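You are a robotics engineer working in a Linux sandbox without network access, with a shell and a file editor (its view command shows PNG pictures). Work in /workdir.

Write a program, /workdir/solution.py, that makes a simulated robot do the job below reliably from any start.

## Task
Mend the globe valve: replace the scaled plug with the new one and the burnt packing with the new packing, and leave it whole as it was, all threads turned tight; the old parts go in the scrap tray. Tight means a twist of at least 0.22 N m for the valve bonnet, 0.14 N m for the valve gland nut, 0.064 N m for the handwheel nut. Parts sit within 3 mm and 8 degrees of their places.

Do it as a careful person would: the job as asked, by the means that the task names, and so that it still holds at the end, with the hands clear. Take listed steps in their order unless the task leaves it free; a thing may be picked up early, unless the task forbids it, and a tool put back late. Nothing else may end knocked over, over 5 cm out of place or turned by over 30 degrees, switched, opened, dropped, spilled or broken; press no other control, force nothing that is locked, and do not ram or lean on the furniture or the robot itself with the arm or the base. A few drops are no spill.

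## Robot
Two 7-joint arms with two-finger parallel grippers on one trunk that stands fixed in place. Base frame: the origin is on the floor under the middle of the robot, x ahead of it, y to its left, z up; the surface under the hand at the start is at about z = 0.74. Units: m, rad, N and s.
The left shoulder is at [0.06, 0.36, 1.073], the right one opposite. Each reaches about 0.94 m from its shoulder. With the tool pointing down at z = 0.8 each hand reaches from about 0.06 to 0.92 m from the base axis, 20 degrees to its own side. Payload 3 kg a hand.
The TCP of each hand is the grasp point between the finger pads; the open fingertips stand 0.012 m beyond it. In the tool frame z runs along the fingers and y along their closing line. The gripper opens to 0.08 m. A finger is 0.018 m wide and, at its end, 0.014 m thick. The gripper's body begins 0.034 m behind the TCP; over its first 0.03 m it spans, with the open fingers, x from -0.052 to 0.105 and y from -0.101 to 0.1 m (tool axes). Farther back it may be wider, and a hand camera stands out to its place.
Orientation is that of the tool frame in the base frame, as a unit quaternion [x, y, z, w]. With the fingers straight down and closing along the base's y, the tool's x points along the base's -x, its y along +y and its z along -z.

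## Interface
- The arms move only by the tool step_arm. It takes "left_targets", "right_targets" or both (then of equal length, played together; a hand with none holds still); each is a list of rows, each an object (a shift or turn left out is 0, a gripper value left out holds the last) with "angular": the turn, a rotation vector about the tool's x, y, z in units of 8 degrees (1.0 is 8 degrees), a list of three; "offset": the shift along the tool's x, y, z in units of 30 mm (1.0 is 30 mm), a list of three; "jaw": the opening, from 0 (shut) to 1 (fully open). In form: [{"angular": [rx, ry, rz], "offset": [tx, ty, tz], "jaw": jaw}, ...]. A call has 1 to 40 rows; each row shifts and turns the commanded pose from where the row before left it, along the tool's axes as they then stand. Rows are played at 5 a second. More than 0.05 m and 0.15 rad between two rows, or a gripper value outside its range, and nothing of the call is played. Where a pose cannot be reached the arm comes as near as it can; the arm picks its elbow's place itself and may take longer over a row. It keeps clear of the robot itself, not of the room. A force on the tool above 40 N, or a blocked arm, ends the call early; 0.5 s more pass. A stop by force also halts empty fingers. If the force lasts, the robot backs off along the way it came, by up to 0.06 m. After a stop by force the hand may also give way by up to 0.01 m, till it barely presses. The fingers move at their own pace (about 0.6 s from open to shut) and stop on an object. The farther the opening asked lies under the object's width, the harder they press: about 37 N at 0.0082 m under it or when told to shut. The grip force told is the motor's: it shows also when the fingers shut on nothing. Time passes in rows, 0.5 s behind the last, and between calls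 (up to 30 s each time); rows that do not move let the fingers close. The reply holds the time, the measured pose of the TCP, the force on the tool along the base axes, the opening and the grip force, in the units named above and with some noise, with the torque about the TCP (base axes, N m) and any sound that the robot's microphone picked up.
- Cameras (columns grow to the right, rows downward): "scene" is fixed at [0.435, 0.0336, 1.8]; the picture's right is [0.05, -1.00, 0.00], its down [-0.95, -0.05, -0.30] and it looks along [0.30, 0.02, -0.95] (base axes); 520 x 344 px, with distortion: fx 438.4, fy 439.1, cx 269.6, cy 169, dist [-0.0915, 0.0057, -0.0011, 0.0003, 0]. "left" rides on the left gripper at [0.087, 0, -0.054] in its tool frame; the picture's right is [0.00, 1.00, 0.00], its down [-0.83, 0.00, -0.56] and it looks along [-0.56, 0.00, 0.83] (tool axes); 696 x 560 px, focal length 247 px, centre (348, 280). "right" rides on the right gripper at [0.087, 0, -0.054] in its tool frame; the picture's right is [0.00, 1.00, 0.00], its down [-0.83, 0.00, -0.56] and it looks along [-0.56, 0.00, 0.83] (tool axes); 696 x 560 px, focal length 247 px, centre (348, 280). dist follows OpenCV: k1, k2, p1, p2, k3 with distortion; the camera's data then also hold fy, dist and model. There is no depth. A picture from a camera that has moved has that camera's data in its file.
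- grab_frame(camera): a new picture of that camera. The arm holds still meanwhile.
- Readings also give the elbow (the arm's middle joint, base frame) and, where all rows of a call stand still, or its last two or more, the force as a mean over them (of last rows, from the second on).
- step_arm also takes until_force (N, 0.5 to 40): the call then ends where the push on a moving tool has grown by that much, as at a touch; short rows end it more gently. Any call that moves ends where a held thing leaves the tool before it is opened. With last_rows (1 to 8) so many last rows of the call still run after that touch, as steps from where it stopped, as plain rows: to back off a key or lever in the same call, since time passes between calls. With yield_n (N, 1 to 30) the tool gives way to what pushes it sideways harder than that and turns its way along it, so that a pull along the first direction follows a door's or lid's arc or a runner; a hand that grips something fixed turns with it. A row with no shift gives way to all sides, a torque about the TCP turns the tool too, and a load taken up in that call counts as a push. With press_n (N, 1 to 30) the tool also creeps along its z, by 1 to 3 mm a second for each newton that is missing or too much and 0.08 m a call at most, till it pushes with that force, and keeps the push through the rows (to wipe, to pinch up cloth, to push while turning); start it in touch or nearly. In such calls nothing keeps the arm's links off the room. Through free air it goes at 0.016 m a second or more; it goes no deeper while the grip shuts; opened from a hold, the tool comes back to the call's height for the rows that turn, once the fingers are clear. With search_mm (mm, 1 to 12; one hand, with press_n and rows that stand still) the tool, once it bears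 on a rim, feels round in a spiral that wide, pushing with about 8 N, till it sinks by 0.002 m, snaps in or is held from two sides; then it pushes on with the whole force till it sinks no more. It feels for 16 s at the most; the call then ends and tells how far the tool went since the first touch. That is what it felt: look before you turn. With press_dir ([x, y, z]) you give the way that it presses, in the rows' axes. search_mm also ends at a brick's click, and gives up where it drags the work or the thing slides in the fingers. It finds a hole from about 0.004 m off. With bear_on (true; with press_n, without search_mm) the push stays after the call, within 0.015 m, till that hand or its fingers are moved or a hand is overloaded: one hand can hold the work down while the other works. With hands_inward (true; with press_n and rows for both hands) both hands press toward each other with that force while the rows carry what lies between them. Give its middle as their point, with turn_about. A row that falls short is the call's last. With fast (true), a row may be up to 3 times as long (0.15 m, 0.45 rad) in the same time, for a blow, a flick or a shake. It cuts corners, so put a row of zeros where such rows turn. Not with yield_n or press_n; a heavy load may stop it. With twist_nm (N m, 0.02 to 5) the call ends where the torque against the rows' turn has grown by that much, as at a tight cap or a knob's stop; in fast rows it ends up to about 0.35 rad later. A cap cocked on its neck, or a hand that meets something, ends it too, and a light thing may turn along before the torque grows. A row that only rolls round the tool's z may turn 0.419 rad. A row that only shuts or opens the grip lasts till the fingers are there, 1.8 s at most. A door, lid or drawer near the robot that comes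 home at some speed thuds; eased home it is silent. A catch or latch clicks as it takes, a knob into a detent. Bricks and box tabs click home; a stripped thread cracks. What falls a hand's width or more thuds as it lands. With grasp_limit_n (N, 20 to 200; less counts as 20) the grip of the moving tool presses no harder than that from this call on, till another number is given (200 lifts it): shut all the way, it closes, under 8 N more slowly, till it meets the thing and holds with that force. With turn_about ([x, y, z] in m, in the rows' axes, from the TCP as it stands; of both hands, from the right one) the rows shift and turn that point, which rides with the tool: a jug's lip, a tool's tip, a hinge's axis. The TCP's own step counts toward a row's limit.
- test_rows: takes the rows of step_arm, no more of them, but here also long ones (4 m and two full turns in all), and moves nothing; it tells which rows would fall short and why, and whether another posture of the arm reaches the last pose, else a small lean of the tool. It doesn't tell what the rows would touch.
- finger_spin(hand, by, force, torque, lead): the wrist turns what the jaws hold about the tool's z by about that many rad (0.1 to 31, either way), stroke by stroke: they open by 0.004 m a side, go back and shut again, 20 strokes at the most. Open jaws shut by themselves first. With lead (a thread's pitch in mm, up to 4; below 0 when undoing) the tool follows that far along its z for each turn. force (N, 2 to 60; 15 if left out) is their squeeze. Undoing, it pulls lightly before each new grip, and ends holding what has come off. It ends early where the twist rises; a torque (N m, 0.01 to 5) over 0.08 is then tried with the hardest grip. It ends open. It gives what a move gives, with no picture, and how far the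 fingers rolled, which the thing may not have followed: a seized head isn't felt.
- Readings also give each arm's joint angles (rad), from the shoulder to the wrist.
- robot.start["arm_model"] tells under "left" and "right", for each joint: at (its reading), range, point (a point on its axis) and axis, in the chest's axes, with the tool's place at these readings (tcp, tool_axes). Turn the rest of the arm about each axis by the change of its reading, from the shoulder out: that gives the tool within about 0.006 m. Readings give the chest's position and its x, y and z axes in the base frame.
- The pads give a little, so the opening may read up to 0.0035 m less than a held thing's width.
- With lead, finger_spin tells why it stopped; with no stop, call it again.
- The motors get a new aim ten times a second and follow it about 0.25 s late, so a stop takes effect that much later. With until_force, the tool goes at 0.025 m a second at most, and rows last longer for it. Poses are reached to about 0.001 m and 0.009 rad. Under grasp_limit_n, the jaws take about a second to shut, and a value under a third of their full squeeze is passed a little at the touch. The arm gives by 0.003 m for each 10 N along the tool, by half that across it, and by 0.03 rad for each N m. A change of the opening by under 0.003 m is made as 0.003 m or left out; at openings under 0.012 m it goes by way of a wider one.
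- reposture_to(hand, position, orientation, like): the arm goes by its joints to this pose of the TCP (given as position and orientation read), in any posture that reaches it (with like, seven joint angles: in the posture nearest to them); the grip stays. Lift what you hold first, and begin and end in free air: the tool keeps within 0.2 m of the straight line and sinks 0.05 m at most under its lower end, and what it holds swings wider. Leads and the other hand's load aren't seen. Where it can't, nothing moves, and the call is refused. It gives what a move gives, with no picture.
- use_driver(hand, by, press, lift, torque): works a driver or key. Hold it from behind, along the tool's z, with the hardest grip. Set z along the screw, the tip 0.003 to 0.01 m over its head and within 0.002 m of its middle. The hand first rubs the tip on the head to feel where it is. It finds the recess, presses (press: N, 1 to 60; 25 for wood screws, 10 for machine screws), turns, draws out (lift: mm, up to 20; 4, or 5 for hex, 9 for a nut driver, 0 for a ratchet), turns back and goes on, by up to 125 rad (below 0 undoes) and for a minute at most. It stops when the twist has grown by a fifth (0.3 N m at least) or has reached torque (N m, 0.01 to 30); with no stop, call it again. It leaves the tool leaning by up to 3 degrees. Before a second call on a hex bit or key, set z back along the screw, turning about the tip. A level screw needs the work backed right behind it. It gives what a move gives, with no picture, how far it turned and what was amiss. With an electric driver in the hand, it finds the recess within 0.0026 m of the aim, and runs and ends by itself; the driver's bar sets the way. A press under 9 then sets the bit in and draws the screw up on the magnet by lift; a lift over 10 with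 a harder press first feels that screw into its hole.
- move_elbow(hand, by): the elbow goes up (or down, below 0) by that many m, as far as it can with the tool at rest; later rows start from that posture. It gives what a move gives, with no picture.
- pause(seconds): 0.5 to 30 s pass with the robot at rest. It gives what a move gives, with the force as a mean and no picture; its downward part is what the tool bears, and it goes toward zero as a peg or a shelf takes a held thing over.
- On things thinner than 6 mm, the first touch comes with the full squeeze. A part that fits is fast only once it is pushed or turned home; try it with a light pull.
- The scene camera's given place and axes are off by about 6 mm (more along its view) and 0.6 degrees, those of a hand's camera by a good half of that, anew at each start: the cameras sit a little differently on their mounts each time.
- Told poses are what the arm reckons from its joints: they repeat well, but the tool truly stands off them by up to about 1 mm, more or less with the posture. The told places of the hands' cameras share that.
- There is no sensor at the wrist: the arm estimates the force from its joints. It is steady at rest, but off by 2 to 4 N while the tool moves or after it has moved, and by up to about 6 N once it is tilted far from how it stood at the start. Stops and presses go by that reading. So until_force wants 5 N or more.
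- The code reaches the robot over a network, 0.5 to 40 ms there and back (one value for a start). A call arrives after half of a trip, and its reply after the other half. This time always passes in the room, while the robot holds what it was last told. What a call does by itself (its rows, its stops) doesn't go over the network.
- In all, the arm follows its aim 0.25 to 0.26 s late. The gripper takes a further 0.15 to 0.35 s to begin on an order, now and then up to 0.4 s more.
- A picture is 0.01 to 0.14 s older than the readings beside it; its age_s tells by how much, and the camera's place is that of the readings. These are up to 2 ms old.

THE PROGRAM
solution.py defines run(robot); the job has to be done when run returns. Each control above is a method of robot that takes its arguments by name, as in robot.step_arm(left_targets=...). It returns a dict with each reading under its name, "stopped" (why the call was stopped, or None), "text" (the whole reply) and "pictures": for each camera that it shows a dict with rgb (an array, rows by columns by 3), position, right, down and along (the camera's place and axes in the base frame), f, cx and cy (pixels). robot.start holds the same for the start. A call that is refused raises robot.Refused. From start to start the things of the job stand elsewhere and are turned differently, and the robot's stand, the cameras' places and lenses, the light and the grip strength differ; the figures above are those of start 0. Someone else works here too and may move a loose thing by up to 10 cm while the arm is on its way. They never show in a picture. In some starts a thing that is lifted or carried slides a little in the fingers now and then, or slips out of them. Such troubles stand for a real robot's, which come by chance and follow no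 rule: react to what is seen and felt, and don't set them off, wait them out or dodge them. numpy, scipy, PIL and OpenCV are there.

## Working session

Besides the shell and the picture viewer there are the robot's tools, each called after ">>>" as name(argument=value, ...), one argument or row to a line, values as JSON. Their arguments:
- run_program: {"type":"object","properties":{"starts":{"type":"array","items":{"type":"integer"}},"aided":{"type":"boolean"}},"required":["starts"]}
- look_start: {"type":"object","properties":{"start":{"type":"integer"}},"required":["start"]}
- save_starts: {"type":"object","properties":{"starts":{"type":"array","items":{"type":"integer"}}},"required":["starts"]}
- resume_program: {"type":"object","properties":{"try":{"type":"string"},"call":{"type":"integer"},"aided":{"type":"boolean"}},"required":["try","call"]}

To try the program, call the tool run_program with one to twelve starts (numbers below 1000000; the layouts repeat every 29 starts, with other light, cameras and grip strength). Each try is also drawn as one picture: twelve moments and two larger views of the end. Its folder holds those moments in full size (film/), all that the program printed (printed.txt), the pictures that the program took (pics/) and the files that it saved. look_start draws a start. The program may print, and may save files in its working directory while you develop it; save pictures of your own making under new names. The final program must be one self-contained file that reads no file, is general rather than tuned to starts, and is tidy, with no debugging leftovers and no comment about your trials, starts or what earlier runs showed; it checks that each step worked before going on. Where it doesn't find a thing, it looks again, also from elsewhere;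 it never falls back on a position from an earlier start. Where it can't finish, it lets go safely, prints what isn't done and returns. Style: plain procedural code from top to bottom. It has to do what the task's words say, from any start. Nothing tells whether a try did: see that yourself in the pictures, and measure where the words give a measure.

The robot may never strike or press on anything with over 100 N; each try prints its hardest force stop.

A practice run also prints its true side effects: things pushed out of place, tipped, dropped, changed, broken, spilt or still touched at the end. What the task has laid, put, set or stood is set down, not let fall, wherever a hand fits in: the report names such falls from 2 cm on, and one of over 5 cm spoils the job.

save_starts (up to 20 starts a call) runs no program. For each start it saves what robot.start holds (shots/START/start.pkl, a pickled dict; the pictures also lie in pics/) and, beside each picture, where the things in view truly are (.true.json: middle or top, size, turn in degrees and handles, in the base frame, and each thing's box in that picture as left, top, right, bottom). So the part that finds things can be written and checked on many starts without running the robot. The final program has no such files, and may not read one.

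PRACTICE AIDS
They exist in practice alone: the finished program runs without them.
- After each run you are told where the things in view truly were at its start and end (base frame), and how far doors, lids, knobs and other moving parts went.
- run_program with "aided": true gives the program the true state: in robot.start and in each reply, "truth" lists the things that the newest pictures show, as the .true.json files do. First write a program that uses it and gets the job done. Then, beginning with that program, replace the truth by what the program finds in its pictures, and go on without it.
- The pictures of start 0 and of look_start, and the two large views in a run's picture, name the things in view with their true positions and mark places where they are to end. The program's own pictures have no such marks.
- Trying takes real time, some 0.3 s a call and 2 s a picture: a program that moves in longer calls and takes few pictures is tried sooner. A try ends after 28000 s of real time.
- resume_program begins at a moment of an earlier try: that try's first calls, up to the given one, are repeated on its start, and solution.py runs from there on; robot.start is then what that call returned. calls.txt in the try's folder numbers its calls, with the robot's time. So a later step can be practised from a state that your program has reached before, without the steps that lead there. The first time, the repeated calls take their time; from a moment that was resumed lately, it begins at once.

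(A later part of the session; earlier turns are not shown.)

View /workdir/pics/m.png

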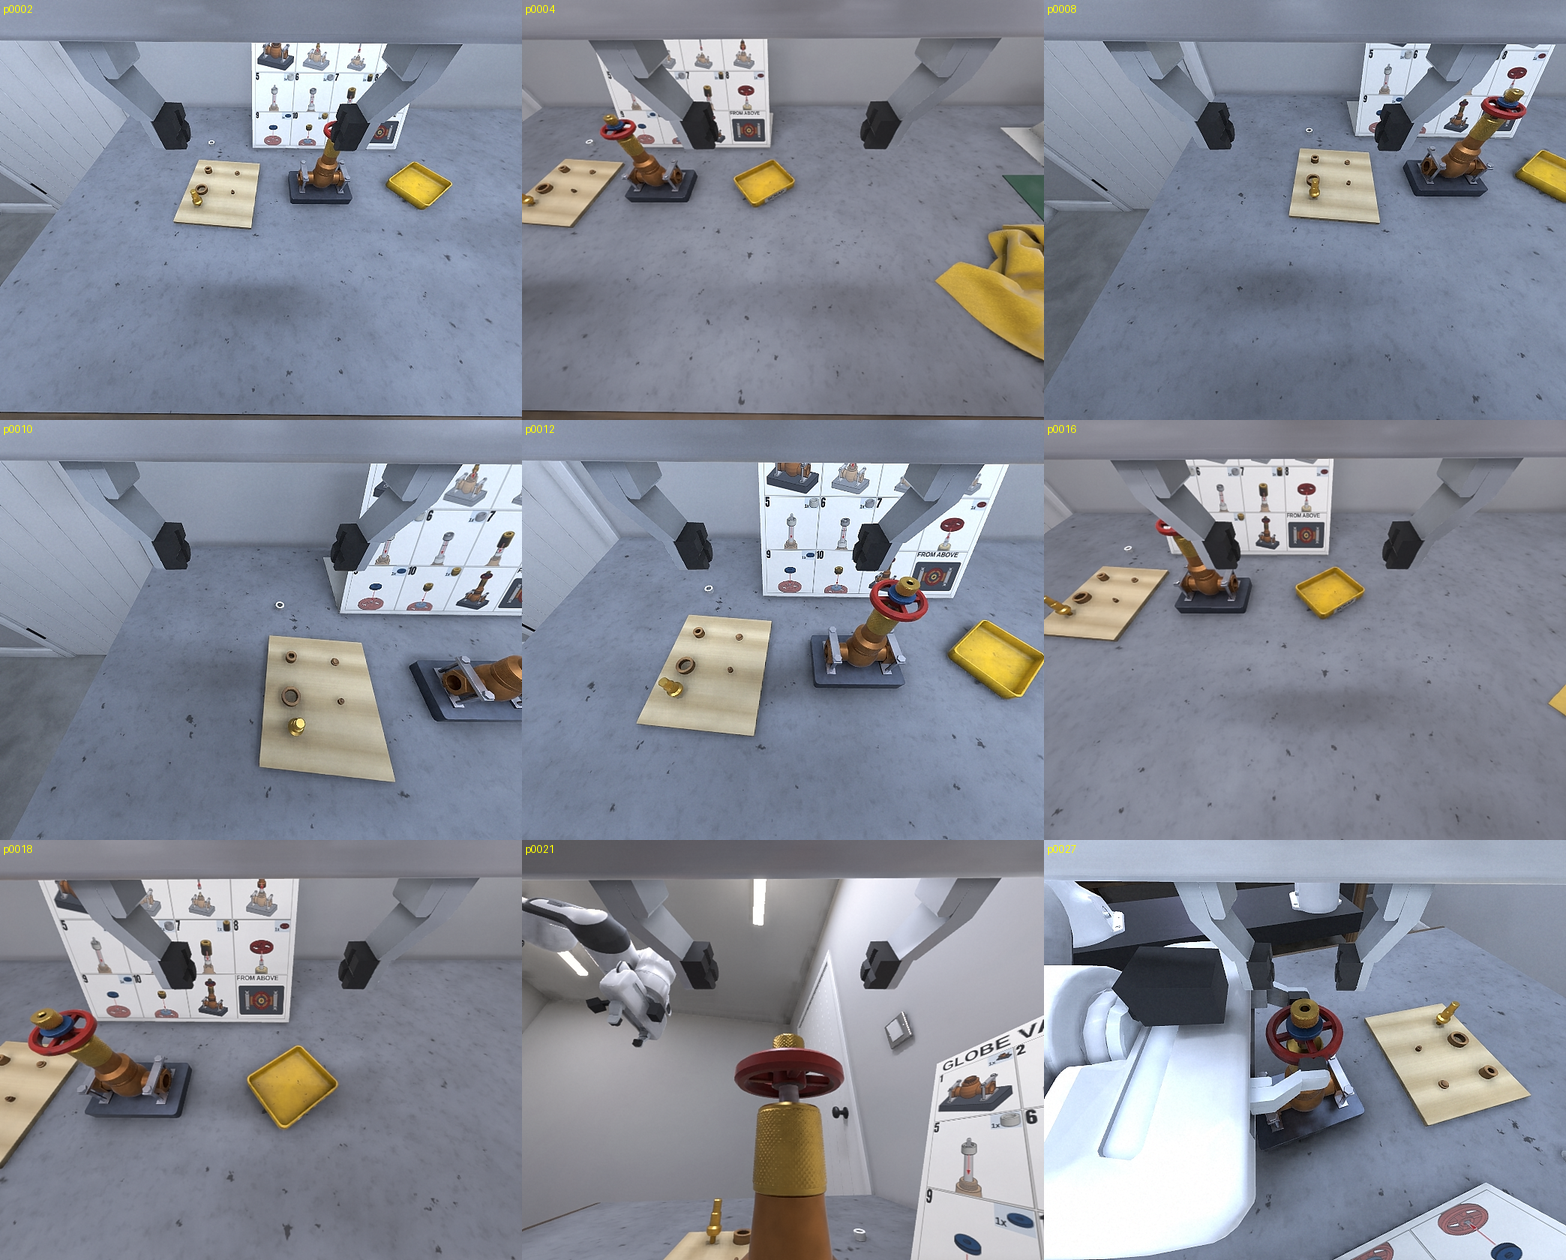

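```bash
cd /workdir; ls; wc -l src/*; cat src/a_head.py src/b_motion.py
```

```text
dev
pics
runs
shots
solution.py
src
start0
   49 src/a_head.py
  196 src/b_motion.py
   77 src/c_room.py
   48 src/d_truth.py
  171 src/e_handle.py
  221 src/f_valve.py
  118 src/g_job.py
   81 src/z_dev.py
  961 total
"""Mends a globe valve: strips it, swaps its plug and packing, and builds it up again."""
import cv2
import numpy as np
from scipy.spatial.transform import Rotation

TABLE = 0.74
SIDE = {'left': 1, 'right': -1}
OTHER = {'left': 'right', 'right': 'left'}
UP = np.array([0.0, 0.0, 1.0])
DOWN = np.diag([-1.0, 1.0, -1.0])
TURN = 2 * np.pi
TRAVEL = TABLE + 0.23
REACH = 0.79
FINGERTIP = 0.012

# Metres. grip: the TCP over the part's foot; seat: the foot over the table in the whole valve.
PARTS = {
    'nut': dict(tall=0.013, wide=0.017, jaws=0.016, grip=0.0145, seat=0.169),
    'wheel': dict(tall=0.014, wide=0.056, jaws=0.0535, grip=0.013, seat=0.155),
    'gland': dict(tall=0.032, wide=0.029, jaws=0.0288, grip=0.033, seat=0.112),
    'follower': dict(tall=0.009, wide=0.017, jaws=0.0166, grip=0.0135, seat=0.131),
    'old packing': dict(tall=0.011, wide=0.017, jaws=0.0166, grip=0.0135, seat=0.120),
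    'new packing': dict(tall=0.011, wide=0.017, jaws=0.0166, grip=0.0135, seat=0.120),
    'bonnet': dict(tall=0.048, wide=0.042, jaws=0.028, grip=0.040, seat=0.072),
    'spindle': dict(tall=0.0915, wide=0.042, jaws=0.0099, grip=0.065, seat=0.084),
    'old plug': dict(tall=0.050, wide=0.021, jaws=0.0112, grip=0.047, seat=0.048),
    'new plug': dict(tall=0.050, wide=0.021, jaws=0.0112, grip=0.047, seat=0.048),
}
# Turns of each thread and its pitch.
THREADS = {'nut': (6, 0.0008), 'gland': (3, 0.0015), 'bonnet': (4, 0.0015)}
BONNET_LIFT = 0.006
SPINDLE_TIP = 0.1755
LOWEST_OVER_SPINDLE = SPINDLE_TIP - 0.032

link = {}       # the robot and its newest readings
aim = {}        # hand: pose as x, y, z, yaw and the two parts of its lean
command = {}    # hand: position and axes that the robot has been told to hold
held = {}       # hand: name, foot and axes of the part in the tool's frame
loose = {}      # name: foot and axes of a part that is off the valve
fitted = {}     # name: height of the foot over the table, for parts on the valve
scene = {}      # valve, tray, board and leaflet


class Setback(Exception):
    """A step did not work."""


class Slip(Setback):
    """A part left the fingers."""


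# ---------------------------------------------------------------- poses and motion

def spin(angle):
    return Rotation.from_rotvec([0, 0, angle]).as_matrix()


def heading(angle):
    return np.array([np.cos(angle), np.sin(angle), 0.0])


def make_pose(point, yaw, tilt=0.0, toward=None):
    """Tool pose with this yaw, its fingers tilted from straight down toward a direction."""
    toward = yaw if toward is None else toward
    return np.array([*point, yaw, tilt * np.sin(toward), -tilt * np.cos(toward)])


def axes_of(pose):
    return Rotation.from_rotvec([pose[4], pose[5], 0]).as_matrix() @ spin(pose[3]) @ DOWN


def swing(start, end):
    """The shortest turn from one direction to another, as a rotation vector."""
    normal = np.cross(start, end)
    size = np.linalg.norm(normal)
    return normal / max(size, 1e-12) * np.arctan2(size, start @ end)


def pose_of(point, axes, near_yaw):
    lean = swing(-UP, axes[:, 2])
    flat = Rotation.from_rotvec(-lean).as_matrix() @ axes @ DOWN
    yaw = near_yaw + wrap(np.arctan2(flat[1, 0], flat[0, 0]) - near_yaw)
    return np.array([*point, yaw, lean[0], lean[1]])


def wrap(angle, period=TURN):
    return (angle + period / 2) % period - period / 2


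def shifted(pose, by):
    return np.array([*(pose[:3] + by), *pose[3:]])


def at_height(pose, z):
    return shifted(pose, UP * (z - pose[2]))


def reading(hand, name):
    return link['readings'][f'{hand}_{name}']


def tool(hand):
    return np.array(reading(hand, 'position')), Rotation.from_quat(reading(hand, 'orientation')).as_matrix()


def from_shoulder(hand, point):
    return np.asarray(point)[:2] - link['shoulder'][hand][:2]


def bearing(hand, point):
    x, y = from_shoulder(hand, point)
    return np.arctan2(y, x)


def distance(hand, point):
    return np.linalg.norm(from_shoulder(hand, point))


def mid_yaw(hand, point):
    """The yaw at which the wrist's last joint stands in the middle of its range."""
    return bearing(hand, point) + SIDE[hand] * np.mean(link['roll range'][hand])


def call(control, **arguments):
    try:
        reply = getattr(link['robot'], control)(**arguments)
    except link['robot'].Refused as refusal:
        raise Setback(f'{control} was refused: {refusal}')
    if 'time' in reply:
        link['readings'] = reply
    return reply


def adopt_measured(hand):
    point, axes = tool(hand)
    aim[hand] = pose_of(point, axes, aim[hand][3])
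    command[hand] = point, axes


def plan(hand, poses, step, turn):
    """Rows through the poses, rounded as the robot rounds them, and where they end."""
    last, (point, axes), rows = aim[hand], command[hand], []
    for pose in poses:
        change = pose - last
        count = int(np.ceil(max(np.linalg.norm(change[:3]) / step, np.linalg.norm(change[3:]) / turn, 1) - 1e-6))
        for k in range(1, count + 1):
            between = last + change * k / count
            offset = np.round(axes.T @ (between[:3] - point), 4)
            angular = np.round(Rotation.from_matrix(axes.T @ axes_of(between)).as_rotvec(), 3)
            point, axes = point + axes @ offset, axes @ Rotation.from_rotvec(angular).as_matrix()
            rows.append({'offset': (offset / 0.03).tolist(), 'angular': (angular / np.radians(8)).tolist()})
        last = pose
    return rows, (point, axes)


def reachable(hand, *poses):
    rows, _ = plan(hand, poses, 0.25, 0.5)
    try:
        return 'fall short' not in call('test_rows', **{hand + '_targets': rows[:40]})['text']
    except Setback:
        return False


def jaw_row(opening):
    return {'jaw': float(np.clip(opening / 0.08, 0, 1))}


def play(hand, rows, **options):
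    """Plays rows. True if a touch that was asked for ended them; any other stop is a setback."""
    for first in range(0, len(rows), 40):
        reply = call('step_arm', **{hand + '_targets': rows[first:first + 40]}, **options)
        stopped = reply['stopped'] or ''
        short = 'out of reach' in reply['text']
        if stopped or short:
            break
    if short or (stopped and "row's line" not in reply['text']):
        adopt_measured(hand)
    if hand in held and reading(hand, 'opening') < 0.4 * PARTS[held[hand]['name']]['jaws']:
        adopt_measured(hand)
        name = held.pop(hand)['name']
        loose[name] = {'foot': np.array([*aim[hand][:2], TABLE]), 'axes': np.eye(3), 'lost': True}
        raise Slip(f'the {name} slipped out of the fingers')
    if short or (stopped and 'until_force' not in options):
        raise Setback(f'the {hand} arm did not get through: {stopped or "out of reach"}')
    return bool(stopped)


def move(hand, *poses, step=0.045, turn=0.13, before=(), after=(), opening=None, **options):
    rows, command[hand] = plan(hand, poses, step, turn)
    aim[hand] = poses[-1]
    if opening is not None:
        rows[0].update(jaw_row(opening))
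    return play(hand, [*before, *rows, *after], **options)


def glide(hand, pose, opening=None):
    """A move through free air; it also trims away drift between the plan and the readings."""
    rolling = abs(pose[3] - aim[hand][3]) > 0.6
    step = 0.045 if hand in held else 0.06
    move(hand, pose, step=step, turn=0.3 if rolling else 0.18, opening=opening, fast=True)
    (point, axes), (seen_point, seen_axes) = command[hand], tool(hand)
    error = Rotation.from_matrix(seen_axes @ axes.T).as_rotvec()
    command[hand] = point + 0.1 * (seen_point - point), Rotation.from_rotvec(0.1 * error).as_matrix() @ axes


def feel(hand, pose, force=6, step=0.002):
    """Goes slowly and straight to a pose. True if it touched something on the way."""
    start = aim[hand]
    way = (pose - start)[:3] / max(np.linalg.norm((pose - start)[:3]), 1e-9)
    touched = move(hand, pose, step=step, until_force=force)
    if touched and aim[hand] is pose:
        back = way * (way @ (tool(hand)[0] - pose[:3]))
        aim[hand] = shifted(pose, back)
        command[hand] = command[hand][0] + back, command[hand][1]
    return touched


def set_jaws(hand, opening):
    play(hand, [jaw_row(opening)])
    return reading(hand, 'opening')


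def rise(hand):
    if aim[hand][2] < TRAVEL - 0.03:
        glide(hand, at_height(aim[hand], TRAVEL))


def travel(hand, pose, opening=None):
    """Up, across and down to a pose, with the other arm out of the way."""
    if not link['holding'] == OTHER[hand]:
        go_home(OTHER[hand])
    link['home'].discard(hand)
    rise(hand)
    glide(hand, at_height(pose, max(pose[2], TRAVEL)), opening)
    if pose[2] < TRAVEL - 1e-4:
        glide(hand, pose)


def go_home(hand):
    if hand not in link['home']:
        rise(hand)
        point = link['shoulder'][hand] + [0.36, 0.04 * SIDE[hand], 0.03]
        glide(hand, at_height(aim[hand], max(aim[hand][2], TRAVEL + 0.06)))
        glide(hand, make_pose(point, 0.0))
        link['home'].add(hand)
```

```bash
cd /workdir; cat src/c_room.py src/d_truth.py src/e_handle.py
```

```text
# ---------------------------------------------------------------- room for the hand

def box_points(xs, ys, zs, spacing=0.012):
    grid = [np.linspace(a, b, int(abs(b - a) / spacing) + 2) for a, b in (xs, ys, zs)]
    return np.stack(np.meshgrid(*grid), -1).reshape(-1, 3)


HAND_BODY = np.vstack([
    box_points((-0.02, 0.02), (-0.10, 0.10), (-0.10, -0.034)),
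    box_points((-0.052, -0.028), (-0.03, 0.03), (-0.078, -0.042)),
    box_points((0.074, 0.108), (-0.022, 0.022), (-0.08, -0.047)),
    box_points((0.02, 0.074), (-0.022, 0.022), (-0.08, -0.062)),
    box_points((-0.045, 0.045), (-0.045, 0.045), (-0.26, -0.10), 0.02),
])


def finger_points(opening):
    pad = box_points((-0.009, 0.009), (0, 0.014), (-0.006, FINGERTIP), 0.007)
    bar = box_points((-0.009, 0.009), (0.004, 0.016), (-0.034, -0.006), 0.007)
    bar[:, 1] -= 0.7 * (bar[:, 2] + 0.006)
    finger = np.vstack([pad, bar]) + [0, opening / 2, 0]
    return np.vstack([finger, finger * [1, -1, 1]])


def box_gap(points, middle, yaw, size, top):
    local = (points - [*middle[:2], 0]) @ spin(yaw)
    beyond = np.column_stack([np.abs(local[:, :2]) - np.array(size) / 2, points[:, 2] - top])
    return np.linalg.norm(np.maximum(beyond, 0), axis=1) + np.minimum(beyond.max(1), 0)


def rod_gap(points, foot, axis, length, radius):
    along = (points - foot) @ axis
    across = np.linalg.norm(points - foot - np.outer(along, axis), axis=1)
    beyond = np.column_stack([across - radius, np.abs(along - length / 2) - length / 2])
    return np.linalg.norm(np.maximum(beyond, 0), axis=1) + np.minimum(beyond.max(1), 0)


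def gap(points, skip=(), flat_things=True):
    """Distance of each point from the nearest known thing on the table."""
    valve, yaw = scene['valve'], scene['valve yaw']
    gaps = [box_gap(points, valve, yaw, (0.09, 0.14), TABLE + 0.018),
            box_gap(points, valve, yaw, (0.076, 0.116), TABLE + 0.066),
            rod_gap(points, valve, UP, 0.082, 0.025)]
    gaps += [rod_gap(points, valve + UP * z, UP, PARTS[name]['tall'], PARTS[name]['wide'] / 2)
             for name, z in fitted.items()]
    gaps += [rod_gap(points, part['foot'], part['axes'][:, 2], PARTS[name]['tall'], PARTS[name]['wide'] / 2)
             for name, part in loose.items() if name not in skip and not part.get('lost')]
    if 'leaflet' in scene:
        middle, yaw, width = scene['leaflet']
        local = (points - middle) @ spin(yaw)
        gaps.append(np.maximum(0.38 * local[:, 2] - 0.92 * local[:, 0], np.abs(local[:, 1]) - width / 2))
    if flat_things:
        gaps += [box_gap(points, *scene[name], TABLE + 0.022) for name in ('board', 'tray') if name in scene]
    return np.min(gaps, 0)


def room(pose, opening, skip=()):
    """How much room the hand has at a pose and on its way down to it."""
    axes = axes_of(pose)
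    body = HAND_BODY @ axes.T + pose[:3]
    fingers = finger_points(opening) @ axes.T + pose[:3]
    least = min(body[:, 2].min() - TABLE + 0.004, gap(body).min(), gap(fingers, skip, False).min() + 0.004)
    return min(least, gap(np.vstack([body, fingers]) + UP * 0.06).min() + 0.004)


def free_spot(hands, margin=0.06):
    """A bare place in front of the valve that these hands reach."""
    valve = scene['valve']
    spots = box_points((-0.29, -0.13), (-0.3, 0.3), (0, 0), 0.01)[::2] + valve
    spots[:, 2] = TABLE
    cost = np.linalg.norm(spots - valve, axis=1) + 10 * np.maximum(margin - gap(spots), 0) + 5 * cluttered(spots)
    for hand in hands:
        away = np.linalg.norm(spots[:, :2] - link['shoulder'][hand][:2], axis=1)
        cost += 0.3 * np.abs(away - 0.5) + 20 * np.maximum(away - 0.72, 0) + 20 * np.maximum(0.36 - away, 0)
    return spots[np.argmin(cost)]


# ---- perception by truth (development only)
NAMES = {'nut': 'handwheel nut', 'wheel': 'red handwheel', 'gland': 'valve gland nut', 'follower': 'follower', 'old packing': 'burnt packing',
         'new packing': 'new packing', 'bonnet': 'valve bonnet', 'spindle': 'valve spindle', 'old plug': 'scaled plug', 'new plug': 'new plug'}
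def tr(name):
    key = NAMES.get(name, name)
    for n, t in KNOWN.items():
        if key in n and (name != 'wheel' or 'nut' not in n): return t
def tfoot(name):
    t = tr(name); return np.array([*t['centre'][:2], t['foot_top_z'][0]])
def cluttered(spots): return np.zeros(len(spots))
def look(hand, tag=''):
    return call('grab_frame', camera=hand)
def survey():
    for hand in SIDE:
        s = SIDE[hand]
        link['home'].discard(hand)
        glide(hand, make_pose([0.52, 0.22 * s, 1.04], 0.0)); TAG[0] = 'survey'; look(hand)
    scene['valve'] = np.array([*tr('wheel')['centre'][:2], TABLE]); scene['valve yaw'] = 0.0; scene['wheel yaw'] = 0.0
    for hand, pts in (('left', [(-0.2, 0.3), (0.0, 0.33), (-0.05, 0.12)]), ('right', [(-0.2, -0.2), (-0.03, -0.2)])):
        go_home(OTHER[hand])
        for d in pts:
            p = scene['valve'] + [*d, 0.25]
            if distance(hand, p) > 0.76: p[0] -= distance(hand, p) - 0.75
            travel(hand, make_pose(p, 0.0)); look(hand)
    for n, k in (('tray', 'scrap tray'), ('board', 'spares board')):
        t = tr(k); scene[n] = (np.array([*t['centre'][:2], TABLE]), np.radians(t['yaw']), t['size'][:2])
    scene['leaflet'] = (scene['valve'] + [0.16, 0, 0], 0.0, 0.46)
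    for n in ('new plug', 'new packing'):
        loose[n] = {'foot': tfoot(n), 'axes': np.eye(3)}
def see_valve(hand):
    TAG[0] = 'valve'; look(hand)
    t = tr('valve body')
    scene['valve'] = np.array([*t['centre'][:2], TABLE]) + NOISE * heading(RNG.uniform(0, TURN))
    scene['valve yaw'] = np.radians(t['yaw'] + 90)
def see_loose(hand, name):
    TAG[0] = 'loose ' + name; look(hand)
    t = tr(name)
    if 10 < t['tilt'] < 170: log('@@ lying', name, t)
    loose[name].update(foot=tfoot(name), axes=spin(np.radians(t['yaw'] + 90)), lost=False)
    return True
def see_held(hand):
    n = held[hand]['name']
    p, R = tool(hand)
    log('@@ held', n, (1000 * held[hand]['foot']).round(1), (1000 * R.T @ (tfoot(n) - p)).round(1), tr(n)['tilt'])
def search(name):
    loose[name] = {'foot': tfoot(name), 'axes': np.eye(3)}


# ---------------------------------------------------------------- picking up and setting down

def clearing(name):
    """The opening with which the fingers pass round a part."""
    return min(PARTS[name]['jaws'] + 0.018, 0.08)


def close_on(hand, name, foot, axes):
    """Shuts the fingers and notes how the part sits in them."""
    opening = set_jaws(hand, 0)
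    if abs(opening - PARTS[name]['jaws']) > 0.0035:
        set_jaws(hand, clearing(name))
        raise Setback(f'the fingers shut to {1000 * opening:.1f} mm, which is not the {name}')
    point, tool_axes = tool(hand)
    inside = tool_axes.T @ (foot - point) * [1, 0, 1]
    held[hand] = {'name': name, 'foot': inside, 'axes': tool_axes.T @ axes}
    loose.pop(name, None)
    fitted.pop(name, None)


def held_foot(hand):
    point, axes = tool(hand)
    return point + axes @ held[hand]['foot']


def let_go(hand):
    """Opens the fingers and returns the part's name, foot and axes."""
    foot, axes = held_foot(hand), tool(hand)[1] @ held[hand]['axes']
    name = held.pop(hand)['name']
    set_jaws(hand, clearing(name))
    return name, foot, axes


def carrying_pose(hand, foot, yaw):
    """The pose with about this yaw that has the held part upright on that foot."""
    axes = spin(yaw) @ DOWN
    axes = Rotation.from_rotvec(swing(axes @ held[hand]['axes'][:, 2], UP)).as_matrix() @ axes
    return pose_of(foot - axes @ held[hand]['foot'], axes, yaw)


def first_reachable(hand, choices):
    """Of (cost, pose) pairs, the cheapest pose that the arm can get to from above."""
    for _, pose in sorted(choices, key=lambda choice: choice[0])[:14]:
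        high = max(aim[hand][2], TRAVEL)
        if reachable(hand, at_height(aim[hand], high), at_height(pose, TRAVEL), pose):
            return pose
    return None


def wrist_in_reach(hand, pose):
    fingers = axes_of(pose)[:, 2]
    wrist = pose[:3] - 0.207 * fingers - link['shoulder'][hand]
    along = wrist @ fingers
    return np.hypot(np.sqrt(wrist @ wrist - along ** 2) - 0.088, along) < REACH - 0.08


def lowest_finger(pose):
    """How far the fingertips reach below the TCP."""
    return -(finger_points(0) @ axes_of(pose).T)[:, 2].min()


def grasp_choices(hand, name, tilts, avoid=()):
    """Poses for taking an upright part from above, with their costs."""
    foot, choices = loose[name]['foot'], []
    for yaw in mid_yaw(hand, foot) + np.radians(np.arange(-150, 151, 15)):
        for tilt in tilts:
            toward = bearing(hand, foot)
            outward = np.cos(yaw - toward)
            if (tilt and abs(outward) < 0.8) or any(abs(wrap(yaw - bad, np.pi)) < 0.6 for bad in avoid):
                continue
            pose = make_pose(foot, yaw, tilt * np.sign(outward))
            height = max(PARTS[name]['grip'], lowest_finger(pose) + 0.001)
            pose = shifted(pose, UP * height - 0.006 * axes_of(pose)[:, 2] * [1, 1, 0])
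            space = room(pose, clearing(name), [name])
            if space > 0.004 and wrist_in_reach(hand, pose) and wrist_in_reach(hand, at_height(pose, TRAVEL)):
                choices.append((0.2 * abs(yaw - toward) + 3 * tilt - 60 * min(space, 0.025), pose))
    return choices


def pick_up(hand, name, pose):
    """Takes a loose part with a pose planned for where it was last seen."""
    planned = loose[name]['foot']
    travel(hand, at_height(pose, pose[2] + 0.05), clearing(name))
    if not see_loose(hand, name):
        loose[name]['lost'] = True
        raise Setback(f'the {name} is not where it was')
    part = loose[name]
    if np.linalg.norm(part['foot'] - planned) > 0.015:
        raise Setback(f'the {name} has moved')
    pose = shifted(pose, part['foot'] - planned)
    glide(hand, shifted(pose, UP * (PARTS[name]['tall'] / 4 + 0.014)))
    floor = part['foot'][2] + lowest_finger(pose)
    if pose[2] < floor + 0.003:
        feel(hand, at_height(pose, floor - 0.004))
        blocked = aim[hand][2] > floor + 0.004
        part['foot'] = part['foot'] + UP * (0 if blocked else tool(hand)[0][2] - floor)
        move(hand, shifted(aim[hand], UP * 0.0012))
    else:
        blocked = feel(hand, pose, step=0.004)
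    if blocked:
        part.setdefault('avoid', []).append(pose[3])
        raise Setback(f'something is in the way of the fingers at the {name}')
    close_on(hand, name, part['foot'], part['axes'])
    glide(hand, shifted(aim[hand], UP * 0.03))


def set_down(hand, spot):
    """Stands the held part on a spot of the table or the tray."""
    name, choices = held[hand]['name'], []
    for yaw in mid_yaw(hand, spot) + np.radians(np.arange(-150, 151, 15)):
        pose = carrying_pose(hand, spot, yaw)
        if wrist_in_reach(hand, pose):
            cost = 0.2 * abs(yaw - bearing(hand, spot)) - 60 * min(room(pose, clearing(name)), 0.025)
            choices.append((cost, pose))
    pose = first_reachable(hand, choices)
    if pose is None:
        raise Setback(f'no way to set the {name} down')
    lower_and_release(hand, at_height(pose, max(pose[2], spot[2] + lowest_finger(pose))), spot[2])


def lower_and_release(hand, pose, floor):
    hang = 0.03 if held[hand]['name'] == 'spindle' else 0.0
    travel(hand, shifted(pose, UP * (0.012 + hang)))
    feel(hand, shifted(pose, -UP * 0.006))
    name, foot, axes = let_go(hand)
    loose[name] = {'foot': np.array([*foot[:2], floor]), 'axes': axes}
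    glide(hand, shifted(aim[hand], UP * 0.05))
    if not see_loose(hand, name):
        loose[name]['lost'] = True


def fetch(name, hands):
    """Gets a loose part upright into one of these hands, by way of a nearer spot if need be."""
    for _ in range(7):
        try:
            if name not in loose or loose[name].get('lost'):
                search(name)
            part = loose[name]
            nearest = sorted(SIDE, key=lambda hand: distance(hand, part['foot']))
            options = [(hand, [0.0]) for hand in hands] + [(hand, np.radians([0, 8, 16, 22, 27])) for hand in nearest]
            for rank, (hand, tilts) in enumerate(options):
                choices = grasp_choices(hand, name, tilts, part.get('avoid', ()))
                if choices:
                    go_home(OTHER[hand])
                    pose = first_reachable(hand, choices)
                    if pose is not None:
                        break
            else:
                part['lost'] = True
                raise Setback(f'no way to take hold of the {name}')
            pick_up(hand, name, pose)
            if rank < len(hands):
                return hand
            set_down(hand, free_spot({hand, hands[0]}))
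        except Setback as setback:
            print(f'Again: {setback}')
            make_safe()
    raise Setback(f'the {name} could not be picked up')


def make_safe():
    """Sets down whatever is held and lifts the hands clear."""
    for hand in SIDE:
        if hand in held:
            set_down(hand, free_spot([hand]))
        elif link['holding'] != hand and hand not in link['home']:
            if reading(hand, 'finger_force') > 5:
                set_jaws(hand, reading(hand, 'opening') + 0.016)
            rise(hand)
```

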